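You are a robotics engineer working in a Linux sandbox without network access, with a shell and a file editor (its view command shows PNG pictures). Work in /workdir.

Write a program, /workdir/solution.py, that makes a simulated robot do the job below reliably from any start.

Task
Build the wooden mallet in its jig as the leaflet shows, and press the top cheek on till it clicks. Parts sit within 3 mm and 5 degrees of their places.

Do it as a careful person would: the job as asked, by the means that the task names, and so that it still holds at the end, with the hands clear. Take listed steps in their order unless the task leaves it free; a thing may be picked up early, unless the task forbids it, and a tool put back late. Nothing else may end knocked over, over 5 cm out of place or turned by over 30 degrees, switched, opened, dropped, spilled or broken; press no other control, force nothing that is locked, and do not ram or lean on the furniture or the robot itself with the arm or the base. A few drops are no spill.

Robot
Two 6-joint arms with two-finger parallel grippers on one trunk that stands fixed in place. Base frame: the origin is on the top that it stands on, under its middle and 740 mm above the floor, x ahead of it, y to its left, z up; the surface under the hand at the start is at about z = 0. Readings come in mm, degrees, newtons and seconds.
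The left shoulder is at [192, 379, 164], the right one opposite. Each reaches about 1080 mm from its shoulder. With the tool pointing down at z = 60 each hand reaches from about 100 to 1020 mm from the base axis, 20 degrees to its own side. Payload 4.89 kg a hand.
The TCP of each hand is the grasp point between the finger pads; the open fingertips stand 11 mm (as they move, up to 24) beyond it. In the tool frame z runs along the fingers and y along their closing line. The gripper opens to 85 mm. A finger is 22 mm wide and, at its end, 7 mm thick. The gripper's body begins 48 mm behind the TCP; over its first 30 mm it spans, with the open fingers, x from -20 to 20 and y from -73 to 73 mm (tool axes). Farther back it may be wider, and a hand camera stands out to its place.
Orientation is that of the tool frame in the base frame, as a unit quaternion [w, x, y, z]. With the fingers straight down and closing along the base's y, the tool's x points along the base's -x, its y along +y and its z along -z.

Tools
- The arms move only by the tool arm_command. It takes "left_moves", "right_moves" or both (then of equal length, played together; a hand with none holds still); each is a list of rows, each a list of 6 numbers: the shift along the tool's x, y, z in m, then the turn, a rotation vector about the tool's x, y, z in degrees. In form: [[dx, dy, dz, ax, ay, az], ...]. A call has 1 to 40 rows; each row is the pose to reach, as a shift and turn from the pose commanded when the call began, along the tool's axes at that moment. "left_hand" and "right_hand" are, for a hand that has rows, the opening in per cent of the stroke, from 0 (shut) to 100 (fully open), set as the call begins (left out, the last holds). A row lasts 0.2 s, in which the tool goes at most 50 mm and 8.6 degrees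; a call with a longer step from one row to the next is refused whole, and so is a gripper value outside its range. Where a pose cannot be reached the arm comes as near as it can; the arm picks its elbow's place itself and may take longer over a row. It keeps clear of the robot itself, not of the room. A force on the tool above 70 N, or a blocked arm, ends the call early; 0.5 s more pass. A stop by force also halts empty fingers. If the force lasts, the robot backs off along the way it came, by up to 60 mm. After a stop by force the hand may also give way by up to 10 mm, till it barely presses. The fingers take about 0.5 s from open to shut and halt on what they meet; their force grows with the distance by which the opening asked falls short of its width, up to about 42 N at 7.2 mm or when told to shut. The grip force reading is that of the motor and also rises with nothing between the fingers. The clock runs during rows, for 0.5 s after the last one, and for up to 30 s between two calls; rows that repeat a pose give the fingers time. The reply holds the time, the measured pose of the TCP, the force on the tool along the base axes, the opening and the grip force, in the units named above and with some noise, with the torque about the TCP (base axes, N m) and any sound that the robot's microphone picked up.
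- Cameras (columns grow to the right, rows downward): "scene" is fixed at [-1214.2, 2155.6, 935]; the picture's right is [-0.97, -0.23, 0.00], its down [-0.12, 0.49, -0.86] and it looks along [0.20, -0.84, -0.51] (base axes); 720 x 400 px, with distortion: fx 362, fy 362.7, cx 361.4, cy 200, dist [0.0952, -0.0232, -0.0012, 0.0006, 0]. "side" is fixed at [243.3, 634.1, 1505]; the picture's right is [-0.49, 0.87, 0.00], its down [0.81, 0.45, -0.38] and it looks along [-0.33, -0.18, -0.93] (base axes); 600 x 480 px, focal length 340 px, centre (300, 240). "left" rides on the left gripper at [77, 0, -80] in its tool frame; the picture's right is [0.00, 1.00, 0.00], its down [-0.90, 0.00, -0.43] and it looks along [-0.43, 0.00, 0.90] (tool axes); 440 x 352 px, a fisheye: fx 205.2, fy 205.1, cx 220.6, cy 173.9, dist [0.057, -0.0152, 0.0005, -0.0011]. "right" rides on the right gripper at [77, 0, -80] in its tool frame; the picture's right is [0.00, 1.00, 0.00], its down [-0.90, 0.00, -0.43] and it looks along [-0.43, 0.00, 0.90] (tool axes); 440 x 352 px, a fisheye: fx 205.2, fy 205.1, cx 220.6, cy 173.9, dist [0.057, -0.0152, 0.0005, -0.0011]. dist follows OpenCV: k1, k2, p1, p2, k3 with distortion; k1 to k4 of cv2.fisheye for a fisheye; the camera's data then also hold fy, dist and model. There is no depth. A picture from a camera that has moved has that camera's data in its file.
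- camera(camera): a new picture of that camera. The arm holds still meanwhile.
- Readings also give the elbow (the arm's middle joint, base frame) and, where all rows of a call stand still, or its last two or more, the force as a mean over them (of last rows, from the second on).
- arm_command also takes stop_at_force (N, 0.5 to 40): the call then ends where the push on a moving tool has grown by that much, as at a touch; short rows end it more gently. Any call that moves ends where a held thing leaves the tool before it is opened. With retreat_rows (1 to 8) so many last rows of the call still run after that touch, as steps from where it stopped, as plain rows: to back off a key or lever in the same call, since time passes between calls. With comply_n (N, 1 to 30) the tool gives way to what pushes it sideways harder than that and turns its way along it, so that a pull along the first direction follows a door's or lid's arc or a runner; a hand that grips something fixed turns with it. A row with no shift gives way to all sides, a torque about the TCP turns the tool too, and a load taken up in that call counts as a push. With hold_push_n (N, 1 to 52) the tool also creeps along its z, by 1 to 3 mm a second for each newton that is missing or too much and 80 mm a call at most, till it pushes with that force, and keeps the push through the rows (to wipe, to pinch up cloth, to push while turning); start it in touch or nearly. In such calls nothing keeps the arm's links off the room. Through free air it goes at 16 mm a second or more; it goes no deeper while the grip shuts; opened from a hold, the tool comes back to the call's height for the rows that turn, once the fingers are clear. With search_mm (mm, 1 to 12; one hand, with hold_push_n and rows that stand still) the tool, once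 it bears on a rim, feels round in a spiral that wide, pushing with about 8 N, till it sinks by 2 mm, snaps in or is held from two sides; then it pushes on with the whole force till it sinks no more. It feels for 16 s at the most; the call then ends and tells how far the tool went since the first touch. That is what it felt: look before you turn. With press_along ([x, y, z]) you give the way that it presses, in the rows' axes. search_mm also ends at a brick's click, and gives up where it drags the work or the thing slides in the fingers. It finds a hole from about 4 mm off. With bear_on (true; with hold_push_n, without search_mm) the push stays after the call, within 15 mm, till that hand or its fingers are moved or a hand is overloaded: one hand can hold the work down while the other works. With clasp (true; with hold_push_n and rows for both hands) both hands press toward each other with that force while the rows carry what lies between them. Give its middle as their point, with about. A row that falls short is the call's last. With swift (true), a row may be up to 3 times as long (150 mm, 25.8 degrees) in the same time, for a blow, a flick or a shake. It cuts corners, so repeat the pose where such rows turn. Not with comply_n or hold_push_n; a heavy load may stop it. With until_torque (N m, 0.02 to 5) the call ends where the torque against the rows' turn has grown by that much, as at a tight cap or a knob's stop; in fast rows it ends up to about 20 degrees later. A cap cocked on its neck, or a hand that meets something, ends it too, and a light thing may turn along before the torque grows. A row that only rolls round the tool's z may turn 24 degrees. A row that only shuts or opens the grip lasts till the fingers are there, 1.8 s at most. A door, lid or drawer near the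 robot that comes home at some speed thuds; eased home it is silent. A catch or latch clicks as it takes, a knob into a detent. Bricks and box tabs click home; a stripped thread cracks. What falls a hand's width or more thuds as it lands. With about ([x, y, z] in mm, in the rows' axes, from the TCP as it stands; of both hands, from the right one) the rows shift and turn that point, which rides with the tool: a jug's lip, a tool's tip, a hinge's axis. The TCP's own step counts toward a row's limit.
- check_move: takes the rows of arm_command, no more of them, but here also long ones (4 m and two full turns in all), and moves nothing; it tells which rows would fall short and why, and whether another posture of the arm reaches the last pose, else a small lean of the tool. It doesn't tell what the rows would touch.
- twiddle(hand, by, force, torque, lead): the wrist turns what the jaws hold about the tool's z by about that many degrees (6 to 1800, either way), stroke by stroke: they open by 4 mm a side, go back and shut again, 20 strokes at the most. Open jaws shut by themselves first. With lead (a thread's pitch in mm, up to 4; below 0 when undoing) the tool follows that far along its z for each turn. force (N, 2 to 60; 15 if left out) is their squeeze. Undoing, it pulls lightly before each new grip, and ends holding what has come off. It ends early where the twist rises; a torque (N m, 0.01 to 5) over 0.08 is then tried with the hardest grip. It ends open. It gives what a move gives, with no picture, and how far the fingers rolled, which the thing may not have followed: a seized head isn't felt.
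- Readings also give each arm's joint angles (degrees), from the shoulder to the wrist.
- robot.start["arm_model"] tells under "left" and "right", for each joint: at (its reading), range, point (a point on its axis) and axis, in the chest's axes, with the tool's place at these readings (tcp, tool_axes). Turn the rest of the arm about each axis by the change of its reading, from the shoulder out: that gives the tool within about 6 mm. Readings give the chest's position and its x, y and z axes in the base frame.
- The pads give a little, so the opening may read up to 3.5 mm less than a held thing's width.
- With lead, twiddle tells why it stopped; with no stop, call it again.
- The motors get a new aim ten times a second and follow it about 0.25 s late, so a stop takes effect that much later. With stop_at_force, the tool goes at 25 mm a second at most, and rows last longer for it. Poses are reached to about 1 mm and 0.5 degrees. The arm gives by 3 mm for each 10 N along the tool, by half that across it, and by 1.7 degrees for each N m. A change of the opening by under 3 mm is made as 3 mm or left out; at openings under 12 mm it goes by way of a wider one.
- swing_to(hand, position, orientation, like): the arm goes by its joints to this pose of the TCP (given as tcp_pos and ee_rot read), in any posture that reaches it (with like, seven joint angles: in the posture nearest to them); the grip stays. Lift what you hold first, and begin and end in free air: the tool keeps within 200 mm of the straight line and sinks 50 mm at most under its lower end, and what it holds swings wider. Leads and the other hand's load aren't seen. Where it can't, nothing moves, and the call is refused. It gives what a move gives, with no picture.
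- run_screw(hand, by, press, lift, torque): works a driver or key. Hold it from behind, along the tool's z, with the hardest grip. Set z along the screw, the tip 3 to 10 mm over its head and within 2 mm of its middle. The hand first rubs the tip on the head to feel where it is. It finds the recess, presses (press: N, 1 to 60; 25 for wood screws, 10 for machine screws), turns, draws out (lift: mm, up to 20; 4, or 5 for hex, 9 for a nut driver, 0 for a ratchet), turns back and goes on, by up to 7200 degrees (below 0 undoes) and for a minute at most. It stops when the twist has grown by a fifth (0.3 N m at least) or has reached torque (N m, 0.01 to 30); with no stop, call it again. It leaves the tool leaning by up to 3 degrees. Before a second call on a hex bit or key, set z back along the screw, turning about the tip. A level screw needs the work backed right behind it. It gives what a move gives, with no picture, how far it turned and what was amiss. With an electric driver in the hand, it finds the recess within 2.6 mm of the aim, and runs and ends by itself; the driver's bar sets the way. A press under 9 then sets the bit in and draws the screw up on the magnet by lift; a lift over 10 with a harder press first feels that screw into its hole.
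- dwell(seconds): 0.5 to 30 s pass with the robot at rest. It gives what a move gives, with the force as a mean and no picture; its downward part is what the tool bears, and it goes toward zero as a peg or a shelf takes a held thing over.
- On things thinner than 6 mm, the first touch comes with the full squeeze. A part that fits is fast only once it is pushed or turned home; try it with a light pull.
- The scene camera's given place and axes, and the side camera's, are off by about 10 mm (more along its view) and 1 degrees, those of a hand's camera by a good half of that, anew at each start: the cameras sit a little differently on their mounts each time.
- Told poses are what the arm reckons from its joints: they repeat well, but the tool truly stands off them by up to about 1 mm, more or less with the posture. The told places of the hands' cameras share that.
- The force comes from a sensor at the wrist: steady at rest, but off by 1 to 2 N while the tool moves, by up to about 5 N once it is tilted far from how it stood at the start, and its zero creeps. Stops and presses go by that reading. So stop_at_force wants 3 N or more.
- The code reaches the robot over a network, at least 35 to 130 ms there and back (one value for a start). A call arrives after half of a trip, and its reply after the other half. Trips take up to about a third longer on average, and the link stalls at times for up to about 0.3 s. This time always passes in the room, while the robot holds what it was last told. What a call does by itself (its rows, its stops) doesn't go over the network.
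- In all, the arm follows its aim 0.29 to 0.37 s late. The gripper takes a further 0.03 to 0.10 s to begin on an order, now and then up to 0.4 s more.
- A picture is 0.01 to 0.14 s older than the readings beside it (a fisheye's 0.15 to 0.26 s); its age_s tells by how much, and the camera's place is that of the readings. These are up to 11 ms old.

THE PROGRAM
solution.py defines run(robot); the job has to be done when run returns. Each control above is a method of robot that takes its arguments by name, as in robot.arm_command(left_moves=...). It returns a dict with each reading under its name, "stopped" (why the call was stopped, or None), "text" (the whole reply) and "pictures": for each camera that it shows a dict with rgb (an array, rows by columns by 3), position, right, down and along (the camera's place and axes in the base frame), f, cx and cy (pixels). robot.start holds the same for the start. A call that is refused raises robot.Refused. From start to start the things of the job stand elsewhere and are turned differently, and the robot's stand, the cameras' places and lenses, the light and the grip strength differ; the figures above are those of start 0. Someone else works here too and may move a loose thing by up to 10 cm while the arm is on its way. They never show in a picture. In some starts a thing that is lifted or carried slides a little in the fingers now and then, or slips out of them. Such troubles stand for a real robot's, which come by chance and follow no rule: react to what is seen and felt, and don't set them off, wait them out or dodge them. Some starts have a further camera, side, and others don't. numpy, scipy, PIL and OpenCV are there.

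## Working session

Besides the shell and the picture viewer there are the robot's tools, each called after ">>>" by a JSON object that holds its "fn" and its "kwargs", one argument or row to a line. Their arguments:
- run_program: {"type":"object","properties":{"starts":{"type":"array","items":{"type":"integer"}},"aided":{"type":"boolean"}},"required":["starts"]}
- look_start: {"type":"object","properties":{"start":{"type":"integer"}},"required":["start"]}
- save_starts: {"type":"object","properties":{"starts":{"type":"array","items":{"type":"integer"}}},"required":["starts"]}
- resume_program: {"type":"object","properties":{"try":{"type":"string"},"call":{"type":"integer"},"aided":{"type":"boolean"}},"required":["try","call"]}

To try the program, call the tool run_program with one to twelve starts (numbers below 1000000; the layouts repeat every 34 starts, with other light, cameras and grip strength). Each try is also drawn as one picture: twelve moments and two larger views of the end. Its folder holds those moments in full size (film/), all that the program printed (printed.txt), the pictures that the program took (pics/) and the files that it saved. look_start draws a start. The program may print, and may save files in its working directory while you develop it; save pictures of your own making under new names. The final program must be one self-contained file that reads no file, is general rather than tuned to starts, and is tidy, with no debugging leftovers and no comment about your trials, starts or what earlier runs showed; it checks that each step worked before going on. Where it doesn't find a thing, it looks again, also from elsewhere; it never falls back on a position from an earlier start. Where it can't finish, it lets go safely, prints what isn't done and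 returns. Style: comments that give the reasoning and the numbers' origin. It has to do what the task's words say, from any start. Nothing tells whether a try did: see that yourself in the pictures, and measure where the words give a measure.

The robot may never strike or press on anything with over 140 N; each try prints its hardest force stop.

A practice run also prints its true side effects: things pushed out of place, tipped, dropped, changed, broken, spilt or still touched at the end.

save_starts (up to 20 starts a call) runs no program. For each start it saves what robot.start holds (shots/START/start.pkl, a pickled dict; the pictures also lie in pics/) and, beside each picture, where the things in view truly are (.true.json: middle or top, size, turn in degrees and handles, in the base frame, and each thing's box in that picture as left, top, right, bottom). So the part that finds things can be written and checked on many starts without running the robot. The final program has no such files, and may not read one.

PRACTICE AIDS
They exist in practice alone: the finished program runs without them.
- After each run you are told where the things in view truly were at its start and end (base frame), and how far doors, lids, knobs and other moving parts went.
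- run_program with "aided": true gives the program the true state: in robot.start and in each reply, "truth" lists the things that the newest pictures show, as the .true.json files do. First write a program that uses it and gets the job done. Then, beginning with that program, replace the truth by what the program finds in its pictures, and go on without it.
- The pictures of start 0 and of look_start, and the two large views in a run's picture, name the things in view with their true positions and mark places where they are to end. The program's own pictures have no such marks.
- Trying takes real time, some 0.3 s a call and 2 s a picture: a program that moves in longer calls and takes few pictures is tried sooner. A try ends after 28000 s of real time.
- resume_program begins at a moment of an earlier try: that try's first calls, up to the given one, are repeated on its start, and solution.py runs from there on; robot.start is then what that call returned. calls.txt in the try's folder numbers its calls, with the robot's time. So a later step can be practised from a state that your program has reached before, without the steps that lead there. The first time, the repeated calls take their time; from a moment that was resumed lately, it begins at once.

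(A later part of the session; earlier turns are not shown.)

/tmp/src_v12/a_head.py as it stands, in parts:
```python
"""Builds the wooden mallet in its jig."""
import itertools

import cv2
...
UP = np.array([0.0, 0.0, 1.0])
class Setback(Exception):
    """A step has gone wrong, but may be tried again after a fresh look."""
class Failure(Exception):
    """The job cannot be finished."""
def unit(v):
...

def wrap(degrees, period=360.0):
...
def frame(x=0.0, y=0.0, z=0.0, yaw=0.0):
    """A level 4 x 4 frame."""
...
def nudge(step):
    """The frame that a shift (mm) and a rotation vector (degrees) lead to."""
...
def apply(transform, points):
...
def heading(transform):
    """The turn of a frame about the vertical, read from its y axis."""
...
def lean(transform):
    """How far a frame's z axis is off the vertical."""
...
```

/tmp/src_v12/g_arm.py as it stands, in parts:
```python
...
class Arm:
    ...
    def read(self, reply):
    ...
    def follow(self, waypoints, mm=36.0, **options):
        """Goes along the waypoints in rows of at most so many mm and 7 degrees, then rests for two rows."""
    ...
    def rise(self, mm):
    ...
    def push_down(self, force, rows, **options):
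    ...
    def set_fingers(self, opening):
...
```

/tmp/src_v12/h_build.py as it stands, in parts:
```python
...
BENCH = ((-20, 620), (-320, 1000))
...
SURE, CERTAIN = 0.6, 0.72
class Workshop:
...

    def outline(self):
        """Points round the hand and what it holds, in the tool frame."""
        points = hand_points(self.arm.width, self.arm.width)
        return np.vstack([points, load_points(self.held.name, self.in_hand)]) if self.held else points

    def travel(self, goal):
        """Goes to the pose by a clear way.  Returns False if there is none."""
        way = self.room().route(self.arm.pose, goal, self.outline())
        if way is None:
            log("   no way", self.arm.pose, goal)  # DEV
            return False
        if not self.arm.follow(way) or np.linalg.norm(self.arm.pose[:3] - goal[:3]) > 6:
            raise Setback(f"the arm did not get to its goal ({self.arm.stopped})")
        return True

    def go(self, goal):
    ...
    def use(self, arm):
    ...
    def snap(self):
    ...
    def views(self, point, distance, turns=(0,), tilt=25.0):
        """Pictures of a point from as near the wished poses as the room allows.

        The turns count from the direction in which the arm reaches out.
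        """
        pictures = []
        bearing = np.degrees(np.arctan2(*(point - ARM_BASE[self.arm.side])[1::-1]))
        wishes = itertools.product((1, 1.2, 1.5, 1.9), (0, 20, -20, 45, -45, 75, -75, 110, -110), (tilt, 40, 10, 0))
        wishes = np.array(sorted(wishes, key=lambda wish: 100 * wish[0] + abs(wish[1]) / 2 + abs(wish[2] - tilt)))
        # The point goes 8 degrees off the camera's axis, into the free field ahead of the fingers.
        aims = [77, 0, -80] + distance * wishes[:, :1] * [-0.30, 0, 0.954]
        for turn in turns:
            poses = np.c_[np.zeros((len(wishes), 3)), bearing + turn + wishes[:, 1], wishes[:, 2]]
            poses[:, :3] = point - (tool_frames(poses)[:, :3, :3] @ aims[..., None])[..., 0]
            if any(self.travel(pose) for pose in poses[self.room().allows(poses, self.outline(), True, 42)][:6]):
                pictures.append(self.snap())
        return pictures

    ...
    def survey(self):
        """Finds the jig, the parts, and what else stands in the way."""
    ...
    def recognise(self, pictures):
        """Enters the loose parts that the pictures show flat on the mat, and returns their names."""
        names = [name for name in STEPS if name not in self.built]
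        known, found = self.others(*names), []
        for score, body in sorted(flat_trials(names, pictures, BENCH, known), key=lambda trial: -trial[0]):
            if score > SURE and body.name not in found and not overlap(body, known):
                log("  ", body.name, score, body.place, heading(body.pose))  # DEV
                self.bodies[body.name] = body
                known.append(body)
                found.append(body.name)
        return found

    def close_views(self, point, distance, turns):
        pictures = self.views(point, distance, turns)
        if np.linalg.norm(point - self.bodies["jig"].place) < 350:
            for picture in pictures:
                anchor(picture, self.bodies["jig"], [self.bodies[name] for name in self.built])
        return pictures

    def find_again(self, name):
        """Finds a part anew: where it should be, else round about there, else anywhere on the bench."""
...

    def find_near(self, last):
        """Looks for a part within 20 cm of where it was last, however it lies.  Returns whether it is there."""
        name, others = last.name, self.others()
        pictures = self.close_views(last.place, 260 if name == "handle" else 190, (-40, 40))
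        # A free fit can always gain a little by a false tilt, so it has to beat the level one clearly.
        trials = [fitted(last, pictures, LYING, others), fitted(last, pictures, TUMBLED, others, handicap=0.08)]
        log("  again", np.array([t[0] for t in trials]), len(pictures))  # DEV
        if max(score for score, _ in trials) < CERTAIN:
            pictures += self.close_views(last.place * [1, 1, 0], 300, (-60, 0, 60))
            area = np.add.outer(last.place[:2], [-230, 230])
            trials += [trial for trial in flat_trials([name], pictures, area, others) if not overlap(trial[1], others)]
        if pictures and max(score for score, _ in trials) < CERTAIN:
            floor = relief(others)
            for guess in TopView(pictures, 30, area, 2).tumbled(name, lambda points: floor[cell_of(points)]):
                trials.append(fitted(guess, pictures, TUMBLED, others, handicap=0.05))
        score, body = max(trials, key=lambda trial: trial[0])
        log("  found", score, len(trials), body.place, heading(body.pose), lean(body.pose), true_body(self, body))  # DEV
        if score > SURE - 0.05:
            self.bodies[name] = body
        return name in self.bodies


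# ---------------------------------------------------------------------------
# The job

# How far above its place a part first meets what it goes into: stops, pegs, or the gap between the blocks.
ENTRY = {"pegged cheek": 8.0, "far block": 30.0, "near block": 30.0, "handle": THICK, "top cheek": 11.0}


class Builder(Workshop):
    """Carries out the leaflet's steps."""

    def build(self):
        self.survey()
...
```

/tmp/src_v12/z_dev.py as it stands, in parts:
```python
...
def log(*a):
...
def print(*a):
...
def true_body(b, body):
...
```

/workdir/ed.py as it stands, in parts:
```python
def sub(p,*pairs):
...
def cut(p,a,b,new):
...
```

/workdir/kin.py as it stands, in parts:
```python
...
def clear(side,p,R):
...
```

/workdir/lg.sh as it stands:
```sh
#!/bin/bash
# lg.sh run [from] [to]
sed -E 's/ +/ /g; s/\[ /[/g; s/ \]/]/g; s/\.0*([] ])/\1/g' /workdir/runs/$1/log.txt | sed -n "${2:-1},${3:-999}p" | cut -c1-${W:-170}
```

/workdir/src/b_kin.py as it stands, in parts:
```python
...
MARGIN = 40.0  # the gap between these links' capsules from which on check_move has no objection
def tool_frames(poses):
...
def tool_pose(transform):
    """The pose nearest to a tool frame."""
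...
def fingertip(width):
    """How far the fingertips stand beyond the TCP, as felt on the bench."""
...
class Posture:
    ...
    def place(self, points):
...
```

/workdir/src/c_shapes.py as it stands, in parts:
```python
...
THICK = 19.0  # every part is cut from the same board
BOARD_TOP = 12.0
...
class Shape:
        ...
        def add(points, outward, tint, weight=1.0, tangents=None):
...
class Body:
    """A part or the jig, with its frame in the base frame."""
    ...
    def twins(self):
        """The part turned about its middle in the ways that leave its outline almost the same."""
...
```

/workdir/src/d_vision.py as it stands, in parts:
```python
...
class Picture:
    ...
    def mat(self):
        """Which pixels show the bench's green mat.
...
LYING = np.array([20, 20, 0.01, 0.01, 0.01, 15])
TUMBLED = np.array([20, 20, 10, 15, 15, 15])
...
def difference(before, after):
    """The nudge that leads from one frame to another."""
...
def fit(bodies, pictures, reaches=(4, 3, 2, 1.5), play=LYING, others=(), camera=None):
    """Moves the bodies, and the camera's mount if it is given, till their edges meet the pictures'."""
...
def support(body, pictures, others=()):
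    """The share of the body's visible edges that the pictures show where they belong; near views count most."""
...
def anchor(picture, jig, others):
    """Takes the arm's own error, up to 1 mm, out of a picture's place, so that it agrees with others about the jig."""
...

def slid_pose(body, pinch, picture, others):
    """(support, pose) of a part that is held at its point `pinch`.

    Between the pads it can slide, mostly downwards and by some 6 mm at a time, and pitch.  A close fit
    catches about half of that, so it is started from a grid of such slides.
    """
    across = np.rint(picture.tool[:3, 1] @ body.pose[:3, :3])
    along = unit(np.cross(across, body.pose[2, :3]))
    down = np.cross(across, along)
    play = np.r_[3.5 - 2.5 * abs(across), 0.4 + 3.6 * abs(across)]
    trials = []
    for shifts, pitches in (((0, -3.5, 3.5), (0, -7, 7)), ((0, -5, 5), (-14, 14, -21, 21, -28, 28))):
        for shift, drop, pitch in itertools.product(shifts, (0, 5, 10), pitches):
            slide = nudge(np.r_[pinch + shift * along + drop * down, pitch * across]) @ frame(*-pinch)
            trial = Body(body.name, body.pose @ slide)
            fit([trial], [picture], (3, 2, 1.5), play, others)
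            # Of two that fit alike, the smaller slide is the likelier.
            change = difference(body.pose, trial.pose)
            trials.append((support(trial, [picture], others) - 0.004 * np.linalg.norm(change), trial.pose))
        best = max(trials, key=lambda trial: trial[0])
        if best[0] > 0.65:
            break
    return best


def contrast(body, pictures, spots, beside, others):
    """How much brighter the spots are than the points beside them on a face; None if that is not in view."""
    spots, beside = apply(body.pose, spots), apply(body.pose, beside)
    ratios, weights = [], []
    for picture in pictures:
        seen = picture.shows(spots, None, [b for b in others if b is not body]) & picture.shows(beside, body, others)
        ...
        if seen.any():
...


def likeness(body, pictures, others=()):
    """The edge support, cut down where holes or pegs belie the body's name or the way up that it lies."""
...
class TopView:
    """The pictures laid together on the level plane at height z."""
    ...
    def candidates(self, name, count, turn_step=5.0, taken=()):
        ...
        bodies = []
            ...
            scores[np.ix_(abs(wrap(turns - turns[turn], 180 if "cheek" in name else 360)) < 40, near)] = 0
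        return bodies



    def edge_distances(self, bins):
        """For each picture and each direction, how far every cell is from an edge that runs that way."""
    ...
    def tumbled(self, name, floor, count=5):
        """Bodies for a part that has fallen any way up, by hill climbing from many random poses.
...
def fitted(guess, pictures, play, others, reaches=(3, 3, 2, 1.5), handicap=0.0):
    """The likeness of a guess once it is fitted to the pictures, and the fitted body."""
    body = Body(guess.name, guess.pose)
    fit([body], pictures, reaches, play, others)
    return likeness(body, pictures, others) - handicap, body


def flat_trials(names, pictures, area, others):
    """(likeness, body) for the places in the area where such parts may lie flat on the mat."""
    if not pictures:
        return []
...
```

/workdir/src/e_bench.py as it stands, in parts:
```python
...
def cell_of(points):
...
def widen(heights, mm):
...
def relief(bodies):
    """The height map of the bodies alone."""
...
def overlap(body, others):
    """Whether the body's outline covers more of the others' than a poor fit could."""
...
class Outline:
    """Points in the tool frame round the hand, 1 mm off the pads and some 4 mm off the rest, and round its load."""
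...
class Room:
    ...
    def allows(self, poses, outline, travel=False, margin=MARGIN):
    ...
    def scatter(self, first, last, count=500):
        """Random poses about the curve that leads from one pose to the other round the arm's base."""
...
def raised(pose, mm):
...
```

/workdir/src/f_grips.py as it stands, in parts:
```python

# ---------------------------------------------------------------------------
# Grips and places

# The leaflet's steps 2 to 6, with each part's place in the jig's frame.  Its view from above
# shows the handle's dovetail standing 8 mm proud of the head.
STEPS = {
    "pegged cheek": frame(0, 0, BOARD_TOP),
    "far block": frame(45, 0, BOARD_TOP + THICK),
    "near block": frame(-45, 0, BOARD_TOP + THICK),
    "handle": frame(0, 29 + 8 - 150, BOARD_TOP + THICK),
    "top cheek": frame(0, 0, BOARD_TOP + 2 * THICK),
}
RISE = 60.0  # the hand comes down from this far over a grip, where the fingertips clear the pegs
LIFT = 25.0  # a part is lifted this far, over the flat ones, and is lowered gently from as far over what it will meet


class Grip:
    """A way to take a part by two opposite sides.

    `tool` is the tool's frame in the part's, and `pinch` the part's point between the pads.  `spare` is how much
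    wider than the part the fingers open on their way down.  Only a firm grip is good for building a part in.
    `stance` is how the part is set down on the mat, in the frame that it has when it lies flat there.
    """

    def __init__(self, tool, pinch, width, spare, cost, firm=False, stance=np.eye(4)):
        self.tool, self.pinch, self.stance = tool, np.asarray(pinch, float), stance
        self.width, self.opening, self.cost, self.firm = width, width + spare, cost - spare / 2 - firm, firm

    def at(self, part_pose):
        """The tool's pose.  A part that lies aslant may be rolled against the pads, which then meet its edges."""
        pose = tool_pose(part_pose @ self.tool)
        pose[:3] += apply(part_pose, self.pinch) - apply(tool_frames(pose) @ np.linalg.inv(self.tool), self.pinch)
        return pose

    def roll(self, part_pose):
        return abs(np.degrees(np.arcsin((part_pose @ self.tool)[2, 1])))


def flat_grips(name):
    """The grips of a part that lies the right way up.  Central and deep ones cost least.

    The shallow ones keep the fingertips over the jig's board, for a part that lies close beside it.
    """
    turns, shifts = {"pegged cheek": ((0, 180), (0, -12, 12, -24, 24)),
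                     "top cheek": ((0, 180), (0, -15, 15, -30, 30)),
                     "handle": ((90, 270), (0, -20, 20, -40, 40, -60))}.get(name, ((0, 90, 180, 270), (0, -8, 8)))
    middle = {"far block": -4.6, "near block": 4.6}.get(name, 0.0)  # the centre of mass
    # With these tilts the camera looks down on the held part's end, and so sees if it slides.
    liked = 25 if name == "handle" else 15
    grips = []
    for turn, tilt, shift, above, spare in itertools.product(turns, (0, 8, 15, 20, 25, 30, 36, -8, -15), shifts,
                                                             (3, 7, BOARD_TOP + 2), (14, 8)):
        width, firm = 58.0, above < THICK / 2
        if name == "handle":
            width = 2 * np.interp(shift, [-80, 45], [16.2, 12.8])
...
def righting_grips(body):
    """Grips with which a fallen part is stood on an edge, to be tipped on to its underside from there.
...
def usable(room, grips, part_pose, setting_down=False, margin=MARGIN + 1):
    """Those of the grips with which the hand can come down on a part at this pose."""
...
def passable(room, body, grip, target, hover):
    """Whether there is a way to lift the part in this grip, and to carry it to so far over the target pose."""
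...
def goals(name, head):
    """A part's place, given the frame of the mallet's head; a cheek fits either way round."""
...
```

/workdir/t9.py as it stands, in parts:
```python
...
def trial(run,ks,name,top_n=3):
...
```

View /workdir/start0/pics/000_side.png

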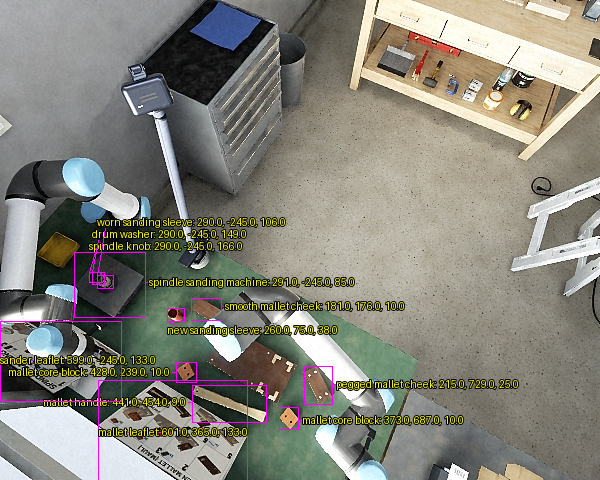

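```bash
cd /workdir && for k in hold over fresh found mark; do echo $k: $(grep -h "  $k " runs/012_*/log.txt | sed -E "s/.*  $k ([a-z ]+ )?([-0-9.]+) .*/\2/" | sort -n | tr '\n' ' '); done; W=150 ./lg.sh 012_start5 | head -90
```

```text
hold: 0.52 0.71 0.72 0.73 0.74 0.75 0.75 0.76 0.78 0.79 0.79 0.8 0.81 0.81 0.82 0.82 0.83 0.83 0.84 0.85 0.86 0.86 0.86 0.87 0.87 0.88 0.88 0.88 0.88 0.89 0.89 0.89 0.89 0.9 0.9 0.9 0.9 0.9 0.91 0.91 0.91 0.91 0.91 0.91 0.91 0.91 0.91 0.91 0.91 0.92 0.92 0.92 0.92 0.92 0.93 0.93 0.93 0.93 0.93 0.93 0.93 0.93 0.93 0.93 0.93 0.93 0.93 0.93 0.94 0.94 0.94 0.94 0.94 0.94 0.94 0.94 0.94 0.95 0.95 0.95 0.95 0.95 0.95 0.95 0.96 0.96 0.96 0.96 0.96 0.96 0.96 0.96 0.97 0.97 0.97 0.97 0.97 0.97 0.97 0.97 0.97 0.98 0.98 0.98 0.98 0.98 0.98 0.98 0.98 0.99
over: 0.02 0.36 0.68 0.68 0.69 0.69 0.69 0.69 0.69 0.74 0.76 0.78 0.78 0.78 0.79 0.8 0.81 0.82 0.82 0.83 0.83 0.83 0.85 0.86 0.87 0.88 0.88 0.89 0.89 0.89 0.9 0.9 0.9 0.9 0.9 0.91 0.91 0.91 0.91 0.91 0.92 0.92 0.93 0.93 0.93 0.94 0.95 0.95 0.95 0.95 0.95 0.95 0.95 0.96 0.96 0.96 0.97 0.97 0.97 0.97 0.98 0.98
fresh: 0.52 0.53 0.55 0.61 0.68 0.68 0.7 0.72 0.73 0.75 0.76 0.76 0.79 0.8 0.81 0.81 0.81 0.82 0.82 0.83 0.83 0.85 0.85 0.85 0.86 0.86 0.89 0.91 0.91 0.91 0.92 0.92 0.93 0.93 0.93 0.93 0.94 0.95 0.96 0.97 0.97 0.97 0.97 0.97 0.98
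found: 0.21 0.32 0.46 0.55 0.59 0.68 0.7 0.7 0.71 0.72 0.73 0.74 0.74 0.74 0.75 0.75 0.75 0.76 0.76 0.76 0.76 0.76 0.77 0.77 0.77 0.77 0.77 0.8 0.81 0.81 0.82 0.82 0.82 0.83 0.83 0.84 0.85 0.86 0.87 0.88 0.88 0.89 0.9 0.9 0.91 0.91 0.92 0.92 0.93 0.94
mark: 0.72 0.77 0.78 0.78 0.78 0.79 0.79 0.81 0.81 0.81 0.82 0.83 0.84 0.84 0.84 0.85 0.85 0.85 0.85 0.85 0.86 0.86 0.86 0.86 0.86 0.86 0.86 0.87 0.87 0.87 0.87 0.87 0.88 0.88 0.88 0.88 0.88 0.88 0.88 0.88 0.88 0.89 0.89 0.89 0.89 0.89 0.89 0.9 0.9 0.9 0.9 0.91 0.91 0.92 0.93 0.93 0.93 0.93 0.94 0.94 0.94 0.95 0.96 0.97 0.97 0.97 0.98
[0][1][2][3][4][5]jig [np.float64(0.63), np.float64(0.94), np.float64(0.42)]
 near block 0.93 [411.27 226.98 -0] -28.34
 handle 0.9 [438.43 449.92 -0] -4.06
 far block 0.89 [329.19 737.37 -0] 31.02
 top cheek 0.87 [292.8 210.98 -0] 103.38
 pegged cheek 0.8 [64.36 637.5 -0] 6.86
[6][7][8][9][10]calibrated 0.92 [271.91 565.14 -0] -0.03 [-4.07 -0.99 -2.19 0.16 -0.1 0.83]
 in place? [-207.58 72.26 -12.01 -0.01 -0 6.89]
pegged cheek direct [6.97 0 25.82 -0 30] 72.0
[11] mark jig 0.94 [271.73 565.06 -0] -0.02
[12] over 0.91 [-0.97 0.27 -0 -0 -0 0.05]
 gripped 0 [-1.1 -0.5 -0.6] [-0.19 0.6 0.18 -0.08 -0.02]
[13] fresh 0.75 true [-0.3 0.2 0.5] tilt 0
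[14] hold 0.91 [-0.36 0.35 0.21 -0.22 -0.18 0.09] true [-0.3 0.9 0.5] tilt 0
[15] hold 0.82 [-0.22 0.34 -0.46 -0.12 -0.83 0.17] true [-0 0.8 -0.2] tilt 0
[16] hold 0.87 [-0.41 0.51 -0.55 -0.18 -0.12 0.14] true [0.1 0.3 0] tilt 0
 down [0.1 -0.21 -0.3] [-0.05 0.15]
[17][18] again [0.88 0.81] 2
 found 0.88 2 [271.71 564.9 12] 0.21 0 true [0.3 0.1 0.5] tilt 0
 in place? [-0.2 -0.24 -0 -0.01 -0 0.23]
 in place? [12.3 172.38 -31.01 -0.01 0 31.05]
far block direct [-1.19 0 25.17 -0 15] 72.0
[19] mark pegged cheek 0.91 [271.73 565.07 12] 0.23
[20] over 0.88 [0.28 -0.59 0 -0 -0 -0.05]
 gripped 0 [-0.5 0.1 -0.5] [0.18 -0.5 -0.37 0.16 0.14]
[21] fresh 0.8 true [0.3 0.4 0.5] tilt 0
[22] hold 0.98 [-0.37 -0.13 0.4 0.01 -0.11 0.06] true [-0.2 -0.5 -0.2] tilt 0
 > 120 stopped in row 4 (left hand): the held thing left the tool; the commanded pose is now the measured one
!! far block: the arm did not get to its goal (stopped in row 4 (left hand): the held thing left the tool; the commanded pose is now the measured one)
[23][24] again [0.07 -0] 2
[25][26][27] found 0.88 10 [332.21 725.16 0] 29.11 0 true [1.2 0.2 0.5] tilt 0
 in place? [15.33 160.17 -31.01 -0.01 0 29.14]
far block direct [-1.19 0 25.17 -0 15] 72.0
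[28] mark pegged cheek 0.9 [271.63 565.19 12] 0.21
[29] over 0.86 [0.06 -0.43 0 0 -0 0.06]
 gripped 0 [-0.9 0.1 -0.2] [0.47 -0.13 0.93 -0.06 0.2]
[30] fresh 0.97 true [0.6 0.3 0.5] tilt 0
[31] hold 0.98 [0.4 0.25 0.03 0.02 -0.27 -0.01] true [0.7 0.4 0.6] tilt 0
[32] hold 0.97 [0.22 0.01 0.26 0.03 0.04 -0.05] true [0.2 0.5 -0.2] tilt 0
[33] hold 0.95 [0.14 0.45 0.15 0.01 0.18 -0.06] true [0.4 0.7 0.5] tilt 0
 down [-0.18 -0.06 -0.1] [0.18 0.09]
[34][35] again [0.74 0.69] 2
 found 0.74 2 [316.61 565.1 31] 0.42 0 true [0.3 -0.1 0.5] tilt 0
 in place? [-0.2 0.11 0 -0.01 -0 0.44]
 in place? [184.63 -337.97 -30.97 -0 -0 -28.31]
near block direct [8.01 0 25.17 -0 15] 72.0
[36] mark pegged cheek 0.87 [271.84 565.45 12] 0.25
[37] over 0.87 [0.66 -0.23 0 0 -0 -0.18]
 gripped 0 [-0.2 -0.6 0.8] [-0.48 0.17 0.73 -0.24 0.22]
[38] fresh 0.55 true [-1 -0.1 0.5] tilt 180
[39] hold 0.98 [-0.77 0.16 0.31 -0.05 -0.09 0.45] true [-0.3 0.4 -0.4] tilt 180
[40] hold 0.92 [0.23 -0.17 -6.86 0.02 -5.79 0.06] SLID true [0.4 -0.1 -0.4] tilt 173
[41] hold 0.96 [0.25 0.42 -0.45 -0.01 -1.31 0.06] true [0.6 0.2 0.5] tilt 179
 down [0.08 0.18 -0.09] [-0.04 0.19]
[42][43] again [0.75 0.68] 2
 found 0.75 2 [226.83 565.43 31] 0.66 0 true [0.3 0.5 0.5] tilt 180
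 in place? [0.02 0.39 -0 -0.01 -0 0.69]
 in place? [166.68 -2.02 -30.99 -0 -0 -4.04]
handle direct [0 7.47 29.35 90 25] 42.05
[44][45] mark far block 0.97 [316.59 565.39 31] 0.28
 mark near block 0.95 [226.84 565.34 31] 0.75
[46] over 0.96 [0.14 -0.04 0 -0 0 -0.04]
 gripped 0.75 [-0.9 0.4 -0.4] [-0.2 0.09 0.56 -0.18 0]
[47] fresh 0.93 true [0.2 0.2 -0.5] tilt 0
[48] hold 0.98 [0.03 -0.32 -0.06 0.31 0 -0.01] true [-0.7 -0.6 0.5] tilt 0
[49] hold 0.93 [0.13 -1.29 -0.97 0.3 0.01 -0.07] true [-0.7 0.2 -0.3] tilt 0
[50] hold 0.96 [0 -0.78 -1.23 0.09 0 -0.06] true [0 -0.1 0] tilt 0
 down [0.18 0.44 -0.02] [0.06 -0.01]
[51][52] again [0.89 0.75] 2
 found 0.89 2 [271.66 452.76 31] 0.21 0 true [0.3 0.2 -0.5] tilt 0
 in place? [-0.09 0.74 0.01 -0.01 -0 0.23]
 in place? [-21.17 354.03 -49.97 0 0 -76.59]
top cheek direct [-3.41 0 25.17 180 15] 72.0
[53] mark far block 0.96 [316.67 565.62 31] 0.31
 mark near block 0.97 [226.35 565.55 31] 0.1
[54] over 0.95 [-0.5 0.09 0 -0 0 -0.5]
 gripped 0 [0.4 -0.4 0.5] [-0.1 0.36 -0.67 -0.13 -0.06]
[55] fresh 0.94 true [0.5 -0 0.5] tilt 0
[56] hold 0.96 [0.33 0.25 -0.23 -0.01 -0.22 -0.07] true [0.4 0.2 -0.2] tilt 0
[57] hold 0.94 [0.24 0.39 -0.2 -0 -0.05 -0.1] true [-0.5 0.6 -0.2] tilt 0
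[58] hold 0.82 [0.44 0.27 -0.12 -0 0.02 -0.03] true [0.5 -0.2 -0.2] tilt 0
 down [0.24 -0.15 4.49] [-0.03 -0.35]
 > 298.6 the left tool went since the first touch: [-1.1, -2.5, 0.5]
 > 298.6 stopped in row 2 (left hand): it sank and bears again, or is held from two sides; the commanded pose is now the measured one
 searched [-0.86 -2.45 4.89] [0 2.1 -0.2]
 > 299.9 heard: snap
 down [-0.76 -2.05 3.39]
[59] hold 0.71 [0.54 0.19 -3.8 -0 -2.59 -0.04] SLID true [-0.3 -0.4 0.9] tilt 1
[60][61] again [0.92 0.84] 2
 found 0.92 2 [271.04 563.86 50] -179.96 0 true [0 -0.1 0.5] tilt 0
```

```bash
cd /workdir && cat > /tmp/e.py <<'EOF'
from ed import *
s=open('/workdir/src/h_build.py').read()
i=s.index('\n\n# ---------------------------------------------------------------------------\n# The job')
open('/workdir/src/h_find.py','w').write(s[:i])
import os;os.remove('/workdir/src/h_build.py')
cut('h_find.py','    def outline(self):','    def travel(','''    def outline(self):
        return Outline(self.arm.width, self.arm.width, self.held and self.held.shape, self.in_hand)

''')
sub('h_find.py',('self.outline(), True, 42)','self.outline(), True, MARGIN + 2)'),
("anchor(picture, self.bodies[\"jig\"], [self.bodies[name] for name in self.built])","anchor(picture, self.bodies[\"jig\"], self.others(\"jig\"))"))
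cut('h_find.py','    def find_near(',None,'''    def find_near(self, last):
        """Looks for a part within 20 cm of where it was last, however it lies.  Returns whether it is there."""
        name, others = last.name, self.others()
        area, floor = np.add.outer(last.centre[:2], [-230, 230]), relief(others)
        pictures = self.close_views(last.centre, 260 if name == "handle" else 190, (-40, 40))

        def likeliest(guesses, play):
            # A free fit can always gain a little by a false tilt, so it has to beat a level one clearly.
            # And the handle looks the same either way up, so being upside down counts against a guess too.
            return max((fitted(twin, pictures, play, others,
                               handicap=0.07 * (play is TUMBLED) + 0.03 * (lean(twin.pose) > 130))
                        for guess in guesses for twin in guess.twins()), default=Trial(0, last))

        best = max(likeliest([last], LYING), likeliest([last], TUMBLED))
        log("  again", best.score, len(pictures))  # DEV
        if best.score < CERTAIN:
            pictures += self.close_views(last.centre * [1, 1, 0], 300, (-60, 0, 60))
            flat = [trial for trial in flat_trials([name], pictures, area, others) if not overlap(trial.body, others)]
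            best = max(likeliest([best.body], LYING), likeliest([best.body], TUMBLED),
                       likeliest([trial.body for trial in sorted(flat)[-2:]], LYING))
        if pictures and best.score < CERTAIN:
            guesses = TopView(pictures, 30, area, 2).tumbled(name, lambda points: floor[cell_of(points)])
            best = max(best, likeliest(guesses, TUMBLED))
        x, y, _ = best.body.centre
        level = [frame(x, y, 0, heading(best.body.pose)) @ frame(*-last.shape.middle[:2]),
                 *goals(name, self.bodies["jig"].pose)]
        best = max(best, likeliest([Body(name, pose) for pose in level
                                    if np.linalg.norm(Body(name, pose).centre - best.body.centre) < 10], LYING))
        log("  found", best.score, best.body.place, heading(best.body.pose), lean(best.body.pose), true_body(self, best.body))  # DEV
        if best.score > SURE - 0.05:
            self.bodies[name] = best.body
        return name in self.bodies
''')
sub('h_find.py',('''        for score, body in sorted(flat_trials(names, pictures, BENCH, known), key=lambda trial: -trial[0]):
            if score > SURE and body.name not in found and not overlap(body, known):
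                log("  ", body.name, score, body.place, heading(body.pose))  # DEV
''','''        for trial in sorted(flat_trials(names, pictures, BENCH, known), reverse=True):
            body = trial.body
            if trial.score > SURE and body.name not in found and not overlap(body, known):
                log("  ", body.name, trial.score, body.place, heading(body.pose))  # DEV
'''))
sub('a_head.py',('import itertools\n','import dataclasses\nimport itertools\n'))
cut('d_vision.py','def slid_pose(','def contrast(','''@dataclasses.dataclass(order=True)
class Trial:
    """A body, and how well the pictures bear it out."""

    score: float
    body: Body = dataclasses.field(compare=False)


def slid(body, pinch, picture, others):
    """The best trial for a part that is held at its point `pinch`.

    Between the pads it can slide, mostly downwards and by some 6 mm at a time, and pitch.  A close fit
    catches about half of that, so it is started from a grid of such slides.
    """
    across = np.rint(picture.tool[:3, 1] @ body.pose[:3, :3])
    along = unit(np.cross(across, body.pose[2, :3]))
    down = np.cross(across, along)
    play = np.r_[3.5 - 2.5 * abs(across), 0.4 + 3.6 * abs(across)]
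    trials = []
    for shifts, pitches in (((0, -3.5, 3.5), (0, -7, 7)), ((0, -5, 5), (-14, 14, -21, 21, -28, 28))):
        for shift, drop, pitch in itertools.product(shifts, (0, 5, 10), pitches):
            slide = nudge(np.r_[pinch + shift * along + drop * down, pitch * across]) @ frame(*-pinch)
            guess = Body(body.name, body.pose @ slide)
            fit([guess], [picture], (3, 2, 1.5), play, others)
            # Of two that fit alike, the smaller slide is the likelier.
            change = difference(body.pose, guess.pose)
            trials.append(Trial(support(guess, [picture], others) - 0.004 * np.linalg.norm(change), guess))
        if max(trials).score > 0.65:
            break
    return max(trials)


''')
sub('d_vision.py',('''    """The likeness of a guess once it is fitted to the pictures, and the fitted body."""''','''    """A guess fitted to the pictures, with its likeness."""'''),
('return likeness(body, pictures, others) - handicap, body','return Trial(likeness(body, pictures, others) - handicap, body)'),
('"""(likeness, body) for the places in the area where such parts may lie flat on the mat."""','"""Trials for the places in the area where such parts may lie flat on the mat."""'),
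('        return bodies\n\n\n\n    def edge_distances','        return bodies\n\n    def edge_distances'))
sub('f_grips.py',('''    def roll(self, part_pose):
        return abs(np.degrees(np.arcsin((part_pose @ self.tool)[2, 1])))
''','''    def roll(self, part_pose):
        return abs(np.degrees(np.arcsin((part_pose @ self.tool)[2, 1])))

    def tipping(self, spot):
        """For a part that is stood down by its faces: the poses in which the wide open hand tips it on to the spot.

        One fingertip follows the arc of the point that it pushes, so it neither rubs nor shoves the part along.
        The parts fall by themselves from 18 degrees on (the handle from 29).
        """
        standing = spot @ self.stance
        pose, face = self.at(standing), standing[:3, 2]
        tool = tool_frames(pose)[:3, :3]
        finger = tool @ [0, 42.5 * np.sign(face @ tool[:, 1]), fingertip(85)]
        pinch = apply(standing, self.pinch)
        pivot, height = (pinch - THICK / 2 * face) * [1, 1, 0], pinch[2] - 4
        turns = np.radians(np.arange(-5, 55, 5))[:, None]
        arc = (pivot + (THICK * np.cos(turns) - height * np.sin(turns)) * face
               + (THICK * np.sin(turns) + height * np.cos(turns)) * UP)
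        return np.c_[arc - finger, np.tile(pose[3:], (len(arc), 1))]
'''))
open('/workdir/src/i_build.py','w').write('''

# ---------------------------------------------------------------------------
# The job

# How far above its place a part first meets what it goes into: stops, pegs, or the gap between the blocks.
ENTRY = {"pegged cheek": 8.0, "far block": 30.0, "near block": 30.0, "handle": THICK, "top cheek": 11.0}
# The 3 mm and 5 degrees that the task allows, less the error of measuring.
TOLERANCE = np.array([2.3, 2.3, 2.5, 2, 2, 2.5])
# Only the handle is free to be further off than that, along its length; it is set to within this much.
HANDLE_TOLERANCE = 1.2


class Builder(Workshop):
    """Carries out the leaflet's steps."""

    def __init__(self, robot):
        super().__init__(robot)
        self.mishaps = []  # the grips with which the present step has gone wrong

    def build(self):
        self.survey()
        for name in STEPS:
            self.build_in(name)
        self.press()
        self.inspect()

    def build_in(self, name):
        """Goes on till the part is seen in its place."""
        self.mishaps, unsure = [], name not in self.bodies
        for _ in range(18):
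            try:
                if self.held:
                    self.put_aside()
                self.grip = None
                if unsure:
                    self.find_again(name)
                unsure, body, miss = True, self.bodies[name], self.misfit(name)
                if name == "handle" and abs(miss[1]) > HANDLE_TOLERANCE and (abs(miss) < TOLERANCE + 30 * np.eye(6)[1]).all():
                    self.slide_along(body, -miss[1])
                elif (abs(miss) < TOLERANCE).all():
                    self.built.append(name)
                    return
                else:
                    unsure = self.advance(body)
            except Setback as setback:
                print(f"{name}: {setback}")
                unsure = True
                if self.grip and (self.still_held() or not self.held):  # a slip is not the grip's fault
                    self.mishaps.append(self.grip)
                if not self.still_held():
                    self.let_go()
        raise Failure(f"the {name} would not go in")

    def misfit(self, name):
        """The nudge from a part's place to where it is."""
        body, head = self.bodies[name], self.bodies["jig"].pose.copy()
        if self.built:  # the head has 1.2 mm of play in the jig; halfway is near enough to both
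            head[:2, 3] = (head[:2, 3] + self.bodies["pegged cheek"].place[:2]) / 2
        miss = min((difference(goal, body.pose) for goal in goals(name, head)), key=np.linalg.norm)
        log("  misfit", name, miss)  # DEV
        return miss

    def ranked(self, grips, body):
        """The best grips first.  Those like one that has gone wrong move back."""
        return sorted(grips, key=lambda grip: grip.cost + grip.roll(body.pose) / 4 + sum(
            60 / (20 + np.linalg.norm(difference(grip.tool, other.tool))) for other in self.mishaps))

    def finals(self, name):
        """The grips with which the left hand can bring a part into its place, each with the index of its goal."""
        room, grips = self.room(self.left, without=name), [grip for grip in flat_grips(name) if grip.firm]
        places = goals(name, self.bodies["jig"].pose)
        turns = {}
        for turn, goal in enumerate(places):
            turns.update((grip, turn) for grip in usable(room, [copy.copy(grip) for grip in grips], goal))
        return {grip: turns[grip] for grip in self.ranked(turns, Body(name, places[0]))}

    def advance(self, body):
        """Builds the part in, or else moves it to where it can be better gripped.  Returns whether it was moved."""
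        name, finals = body.name, self.finals(body.name)
        # A part that has fallen on the jig or lies askew goes back to the mat first.
        if lean(body.pose) < 1 and body.place[2] < 1:
            room = self.room(self.left, without=name)
            for grip in usable(self.room(self.left), list(finals), body.pose)[:12]:
                goal = goals(name, self.bodies["jig"].pose)[finals[grip]]
                if passable(room, body, grip, goal, ENTRY[name] + LIFT):
                    log(name, "direct", tool_pose(grip.tool), grip.opening)  # DEV
                    self.use(self.left)
                    head = self.sight(name, grip.at(goal))
                    if not self.take(body, grip):
                        return False
                    self.seat(goals(name, head)[finals[grip]])
                    return True
        grips = self.ranked(flat_grips(name) if lean(body.pose) <= 50 else righting_grips(body), body)
        for arm in (self.left, self.right):
            grip, spot = self.find_spot(arm, body, usable(self.room(arm), grips, body.pose)[:10], list(finals))
            if grip:
                log(name, "relay", arm.side, tool_pose(grip.at(body.pose)), grip.opening, spot[:3, 3], heading(spot))  # DEV
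                self.use(arm)
                if not self.take(body, grip):
                    return False
                self.put_down(spot)
                return True
        raise Failure(f"neither hand can get at the {name}")

    def find_spot(self, arm, body, picks, finals):
        """One of the grips and a free spot on the mat for it, from which one of the final grips can go on."""
        room, left_room = self.room(arm, body.name), self.room(self.left, body.name)
        free, wide_open = widen(room.tight, 22) == 0, Outline(85, 85)
        spots = np.array(list(itertools.product(range(120, 560, 25), range(-200, 900, 25), range(-180, 180, 20))))
        effort = (np.linalg.norm(spots[:, :2] - body.centre[:2], axis=1)
                  + np.linalg.norm(spots[:, :2] - self.bodies["jig"].place[:2], axis=1) / 2
                  + abs(wrap(spots[:, 2] - heading(body.pose))) / 2)
        rim, blocked = body.shape.rim, 0
        for x, y, yaw in spots[effort.argsort()] if picks else ():
            spot = frame(x, y, 0, yaw)
            # Two grips must do for the next step, so that it still works if the part lands a little off.
            if (not free[cell_of(apply(spot, rim))].all()
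                    or len(usable(left_room, finals[:16], spot, margin=50)) < min(2, len(finals))):
                continue
            fitting = [grip for grip in usable(room, picks, spot, setting_down=True)
                       if free[cell_of(apply(spot @ grip.stance, rim))].all()
                       and (grip.width != THICK or room.allows(grip.tipping(spot), wide_open).all())]
            for grip in fitting[:3]:
                if passable(room, body, grip, spot @ grip.stance, LIFT):
                    return grip, spot
                blocked += 1
            if blocked > 40:
                break
        return None, None

    def sight(self, name, pose):
        """The head's frame, measured in the very posture that will bring the part, so that the arm's errors cancel."""
        names = (["jig"] if name == "pegged cheek" else ["pegged cheek"] if "block" in name
                 else ["far block", "near block"])
        self.arm.set_fingers(85)
        jig = self.bodies["jig"]
        if name == "handle":  # from its own grip the blocks are too far off
            pictures = self.views(apply(jig.pose, [0, 0, BOARD_TOP + 2 * THICK]), 170)
        else:
            self.go(raised(pose, RISE + 10))
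            pictures = [self.snap()]
        marks = [Body(mark, self.bodies[mark].pose) for mark in names]
        fit(marks, pictures, (3, 2, 1.5), LYING / 10, self.others(*names))
        for mark in marks:  # DEV
            log("  mark", mark.name, support(mark, pictures, self.others(mark.name)), mark.place, heading(mark.pose))  # DEV
        if len(marks) == 1:
            centre, yaw = marks[0].place, heading(marks[0].pose)
        else:
            line = marks[0].place - marks[1].place
            centre, yaw = (marks[0].place + marks[1].place) / 2, np.degrees(np.arctan2(line[1], line[0]))
        return frame(*centre[:2], 0, heading(jig.pose) + wrap(yaw - heading(jig.pose), 180))

    def grasp(self, body, grip):
        """Shuts the fingers on the part.  Returns False if a last look at it calls for another plan."""
        arm, others, self.grip = self.arm, self.others(body.name), grip
        arm.set_fingers(85)
        self.go(raised(grip.at(body.pose), RISE))
        pictures, planned = [self.snap()], body.pose
        # A wide search can catch the wrong edges, so it has to beat the close one.
        play = LYING if lean(planned) < 1 else np.full(6, 1.5)
        seen = max(fitted(body, pictures, play, others), fitted(body, pictures, play, others, (8, 5, 3, 2, 1.5), 0.03))
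        log("  over", seen.score, difference(planned, seen.body.pose))  # DEV
        if seen.score < SURE - 0.05:
            raise Setback("it is not where it was")
        body.pose = seen.body.pose
        if abs(difference(planned, body.pose)).max() > 3:
            return False
        pose = grip.at(body.pose)
        arm.set_fingers(grip.opening)
        arm.follow([raised(pose, 35)])
        if not arm.shift(pose[:3], stop_at_force=8) and arm.pose[2] > pose[2] + 2:
            raise Setback("the fingers met something on their way down")
        arm.set_fingers(0)
        log("  gripped", arm.width - grip.width, arm.force, arm.pose - pose)  # DEV
        if not grip.width - 4.5 < arm.width < grip.width + 6:
            raise Setback(f"the fingers shut to {arm.width:.0f} mm")
        # Shutting has drawn the part square to the pads.
        body.pose = tool_frames(pose) @ np.linalg.inv(grip.tool)
        self.held, self.in_hand = body, np.linalg.inv(arm.tool) @ body.pose
        return True

    def take(self, body, grip):
        """Picks the part up.  Returns False if a last look at it calls for another plan."""
        if not self.grasp(body, grip):
            return False
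        arm, others, picture = self.arm, self.others(body.name), self.snap()
        across = np.abs(np.rint(grip.tool[:3, 1]))
        fit([body], [picture], (4, 3, 2, 1.5), np.r_[0.03 + 2 * across, 0.01 + 2 * np.abs(np.rint(body.pose[2, :3]))], others)
        self.in_hand = np.linalg.inv(arm.tool) @ body.pose
        log("  fresh", support(body, [picture], others), true_body(self, body))  # DEV
        if not arm.rise(LIFT):
            raise Setback("it did not come up")
        self.measure_hold()
        return True

    def slide_along(self, handle, mm):
        """Moves the handle lengthwise where it lies."""
        grips = usable(self.room(), self.ranked(flat_grips(handle.name), handle), handle.pose)
        if not grips:
            raise Failure("the hand cannot get at the handle")
        if self.grasp(handle, grips[0]):
            self.arm.shift(self.arm.aim[:3, 3] + mm * handle.pose[:3, 1], 3, stop_at_force=15)
            self.let_go()

    def still_held(self):
        return bool(self.held) and self.arm.width > self.grip.width - 5

    def measure_hold(self):
        """Checks that the part is still in the fingers, and enters it if it has slid.  Returns whether it was seen."""
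        if not self.still_held():
            raise Setback("it slipped out of the fingers")
        picture, body = self.snap(), self.held
        seen = slid(body, self.grip.pinch, picture, self.others(body.name))
        change = difference(body.pose, seen.body.pose)
        # Smaller changes are the measurement's own scatter.
        if seen.score > 0.5 and (abs(change) > [2, 2, 3, 2, 2, 2]).any():
            body.pose, self.in_hand = seen.body.pose, np.linalg.inv(self.arm.tool) @ seen.body.pose
        log("  hold", seen.score, change, "SLID" * bool(body.pose is seen.body.pose), true_body(self, body))  # DEV
        return seen.score > 0.5

    def carrying(self, part_pose):
        """The tool pose that brings the held part to this pose."""
        return tool_pose(part_pose @ np.linalg.inv(self.in_hand))

    def seat(self, goal):
        """Lowers the held part into its place, and lets go of it there."""
        arm, body = self.arm, self.held
        entry = ENTRY[body.name]
        # The handle is tightest at its waist; the other parts are aimed by their middle.
        key = np.array([0, 84, 0] if body.name == "handle" else [0, 0, 0])

        def shortfall():
            return (arm.tool @ self.in_hand)[2, 3] - goal[2, 3]

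        for _ in range(3):
            self.go(raised(self.carrying(goal), entry + LIFT))
            for _ in range(2):
                # If fresh grips do not help either, the light is at fault, and touch has to do.
                if not self.measure_hold() and len(self.mishaps) < 2:
                    raise Setback("it cannot be made out in the fingers")
                arm.follow([raised(self.carrying(goal), entry + 4)], 10, stop_at_force=8)
            miss = apply(goal, key) - apply(arm.tool @ self.in_hand, key)
            home = arm.pose[:3] + miss * [1, 1, 0] - shortfall() * UP
            arm.shift(home + (entry + 1) * UP, stop_at_force=8)
            arm.shift(home - 5 * UP, 4, stop_at_force=12)
            log("  down", arm.pose[:3] - home, (arm.pose - self.carrying(goal))[3:])  # DEV
            # The top cheek's pegs are a push fit for the last 5 mm, and the pressing sees to these.
            seated = 6.5 if body.name == "top cheek" else 2.5
            if shortfall() > seated and self.still_held():  # it rests on a rim, so the hand feels round for the way in
                arm.push_down(12, 2, search_mm=3.5)
                log("  searched", arm.pose[:3] - home, arm.force)  # DEV
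                arm.shift(np.r_[arm.pose[:2], home[2] - 5], 4, stop_at_force=12)
                log("  down", arm.pose[:3] - home)  # DEV
            if shortfall() > seated or not self.still_held():
                self.measure_hold()  # or it hangs lower in the fingers than was thought
            if shortfall() < seated + 1:
                self.let_go()
                body.pose = goal
                return
            arm.rise(entry + 8 - shortfall())
        raise Setback("it does not go in")

    def let_go(self):
        """Opens just enough to clear the part, and rises."""
        arm = self.arm
        if self.held:
            self.held.pose = arm.tool @ self.in_hand
            self.held = None
            arm.set_fingers(self.grip.opening)
        elif arm.width < 60:
            arm.set_fingers(arm.width + 10)
        arm.rise(RISE)

    def put_down(self, spot):
        """Sets the held part down on the mat.  One that is held by its faces is then tipped over."""
        arm, body, grip = self.arm, self.held, self.grip
        standing = spot @ grip.stance
        self.go(raised(self.carrying(standing), LIFT))
        self.measure_hold()
        arm.follow([raised(self.carrying(standing), LIFT / 2)], 10, stop_at_force=6)
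        arm.shift(self.carrying(standing)[:3] - 8 * UP, 5, stop_at_force=6)
        if grip.width == THICK and self.still_held():
            arm.set_fingers(85)
            self.held, body.pose = None, spot
            arm.follow(grip.tipping(spot), 12, stop_at_force=10)
            arm.rise(RISE)
        else:
            self.let_go()
            body.pose = standing

    def put_aside(self):
        """Sets the held part down on the mat, to take it afresh."""
        grip, spot = self.find_spot(self.arm, self.held, [self.grip], list(self.finals(self.held.name)))
        if not grip:
            raise Failure(f"there is nowhere to set the {self.held.name} down")
        self.put_down(spot)

    def press(self):
        """Presses the top cheek with the shut fingertips till it clicks: in its middle, then over the pegs."""
        arm, cheek = self.arm, self.bodies["top cheek"]
        arm.set_fingers(0)
        room, outline = self.room(arm, "top cheek"), self.outline()
        for along in (0, 30, -30, 0):
            # As upright as the arm can come; when tilted, the fingertips press with a corner.
            poses = np.array([(0, 0, 0, yaw, tilt) for tilt in range(0, 32, 4) for yaw in (0, 30, -30, 60, -60)], float)
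            poses[:, :3] = apply(cheek.pose, [along, 0, THICK]) - [
                apply(tool_frames(pose), [-11 * (pose[4] > 0), 0, fingertip(0)]) for pose in poses]
            poses = poses[room.allows(poses, outline, margin=MARGIN + 3)
                          & room.allows(raised(poses, RISE), outline, margin=MARGIN + 3)]
            pose = next((pose for pose in poses[:6] if self.travel(raised(pose, 30))), None)
            if pose is None:
                continue
            arm.shift(pose[:3] - 4 * UP, 5, stop_at_force=5)
            log("touch", pose[3:], arm.pose - pose, arm.force)  # DEV
            for force in (30, 50):  # push fits take up to 45 N
                arm.push_down(force, 10)
                log("press", force, arm.pose - pose, arm.force)  # DEV
                if self.clicked():
                    break
            arm.rise(RISE)
            if self.clicked():
                return
        raise Failure("the top cheek has not clicked")

    def clicked(self):
        return any("snap" in sound or "click" in sound for sound in self.left.sounds)

    def inspect(self):
        """A last look at the two parts that are still in plain view."""
        for name in ("handle", "top cheek"):
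            self.find_again(name)
            if not (abs(self.misfit(name)) < TOLERANCE).all():
                raise Failure(f"the {name} is not in its place")

    def withdraw(self):
        """Sets down what the hand may still hold, and takes the hand clear."""
        if self.still_held():
            try:
                self.put_aside()
            except (Failure, Setback):
                self.arm.shift(self.arm.pose[:3] * [1, 1, 0], 5, stop_at_force=6)
        self.let_go()


def run(robot):
    builder = Builder(robot)
    try:
        builder.build()
        print("The mallet is built, and its top cheek has clicked.")
    except (Failure, Setback, robot.Refused) as failure:
        missing = [name for name in STEPS if name not in builder.built]
        print(f"Not done: {failure}.  Parts not built in: {', '.join(missing) or 'none'}.")
        builder.withdraw()
''')
sub('a_head.py',('import dataclasses\n','import copy\nimport dataclasses\n'))
EOF
./py /tmp/e.py && ./mk.sh && grep -h -A3 "top cheek direct" runs/01[012]*/log.txt >/dev/null; for r in runs/01[012]*; do echo $r; awk '/top cheek direct/{f=1} f' $r/log.txt | grep -E "down|snap|searched|touch|press" | cut -c1-110; done
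```

```text
1778 solution.py
runs/010_start1
    > 233.5 heard: snap
  down [0.25 0.25 0.4 ] [-0.14 -0.16]
touch [-0.1  -0.   -0.32 -0.23  0.06] [ 0.1 -0.3  1.2]
press 20 [ 0.3   0.2  -0.52 -0.34  0.06] [-4.3 -3.  19.5]
press 35 [ 0.6   0.7  -0.72 -0.34  0.06] [-8.7 -5.2 35. ]
press 50 [ 0.6   0.7  -0.92 -0.36  0.06] [-12.3  -5.2  50.4]
runs/010_start10
runs/010_start2
runs/010_start3
runs/011_start10
runs/011_start2
runs/011_start3
runs/012_start10
runs/012_start2
  down [0.39 0.18 2.46] [ 0.08 -0.11]
touch [-0.   -0.12  1.11  0.12  0.02] [0.3 0.  1.8]
    > 730.4 heard: snap
press 30 [-0.2   0.08 -0.29 -0.   -0.09] [-6.6 -4.2 29.4]
runs/012_start3
runs/012_start4
    > 742.1 hardest press of base, trunk or arm so far: 59 N
    > 743.5 hardest press of base, trunk or arm so far: 59 N
    > 745.6 hardest press of base, trunk or arm so far: 59 N
    > 746.9 hardest press of base, trunk or arm so far: 59 N
    > 749.5 hardest press of base, trunk or arm so far: 59 N
[140]    > 753.2 hardest press of base, trunk or arm so far: 59 N
    > 757.6 hardest press of base, trunk or arm so far: 59 N
[142]    > 760.7 hardest press of base, trunk or arm so far: 59 N
[143]    > 763.2 hardest press of base, trunk or arm so far: 59 N
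    > 770.9 hardest press of base, trunk or arm so far: 59 N
    > 774.5 hardest press of base, trunk or arm so far: 59 N
    > 777.0 hardest press of base, trunk or arm so far: 59 N
    > 778.1 hardest press of base, trunk or arm so far: 59 N
    > 781.4 hardest press of base, trunk or arm so far: 59 N
[146]    > 785.1 hardest press of base, trunk or arm so far: 59 N
    > 789.5 hardest press of base, trunk or arm so far: 59 N
[148]    > 792.6 hardest press of base, trunk or arm so far: 59 N
[149]    > 795.7 hardest press of base, trunk or arm so far: 59 N
    > 804.4 hardest press of base, trunk or arm so far: 59 N
[151]    > 807.3 hardest press of base, trunk or arm so far: 59 N
[152]    > 812.1 hardest press of base, trunk or arm so far: 59 N
[153]    > 817.0 hardest press of base, trunk or arm so far: 59 N
[154]    > 822.4 hardest press of base, trunk or arm so far: 59 N
[155]    > 828.4 hardest press of base, trunk or arm so far: 59 N
[156]    > 833.7 hardest press of base, trunk or arm so far: 59 N
[157]    > 836.4 hardest press of base, trunk or arm so far: 59 N
[158]    > 841.2 hardest press of base, trunk or arm so far: 59 N
[159]    > 844.5 hardest press of base, trunk or arm so far: 59 N
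[160]    > 847.5 hardest press of base, trunk or arm so far: 59 N
[161]    > 855.5 hardest press of base, trunk or arm so far: 59 N
[162]    > 859.2 hardest press of base, trunk or arm so far: 59 N
    > 863.6 hardest press of base, trunk or arm so far: 59 N
[164]    > 866.7 hardest press of base, trunk or arm so far: 59 N
[165]    > 869.7 hardest press of base, trunk or arm so far: 59 N
    > 876.8 hardest press of base, trunk or arm so far: 59 N
runs/012_start5
  down [ 0.24 -0.15  4.49] [-0.03 -0.35]
    > 298.6 the left tool went since the first touch: [-1.1, -2.5, 0.5]
  searched [-0.86 -2.45  4.89] [ 0.   2.1 -0.2]
    > 299.9 heard: snap
  down [-0.76 -2.05  3.39]
touch [ 0.15  0.14 -0.49  0.12  0.15] [0.2 0.4 1.2]
press 30 [ 0.55  0.64 -0.79 -0.   -0.09] [-5.1 -5.5 29.6]
runs/012_start6
  down [0.39 0.29 9.61] [0.12 0.  ]
    > 291.6 the left tool went since the first touch: [-0.3, -0.7, -9.5]
    > 291.6 heard: snap
  searched [-0.11 -0.41  0.21] [-0.6  0.   1. ]
  down [-0.11 -0.41  0.21]
touch [-0.15 -0.38  0.09  0.12  0.01] [-0.9  0.1  0.9]
press 30 [-0.15  0.02 -0.21  0.12 -0.33] [-7.4 -7.1 29.5]
```

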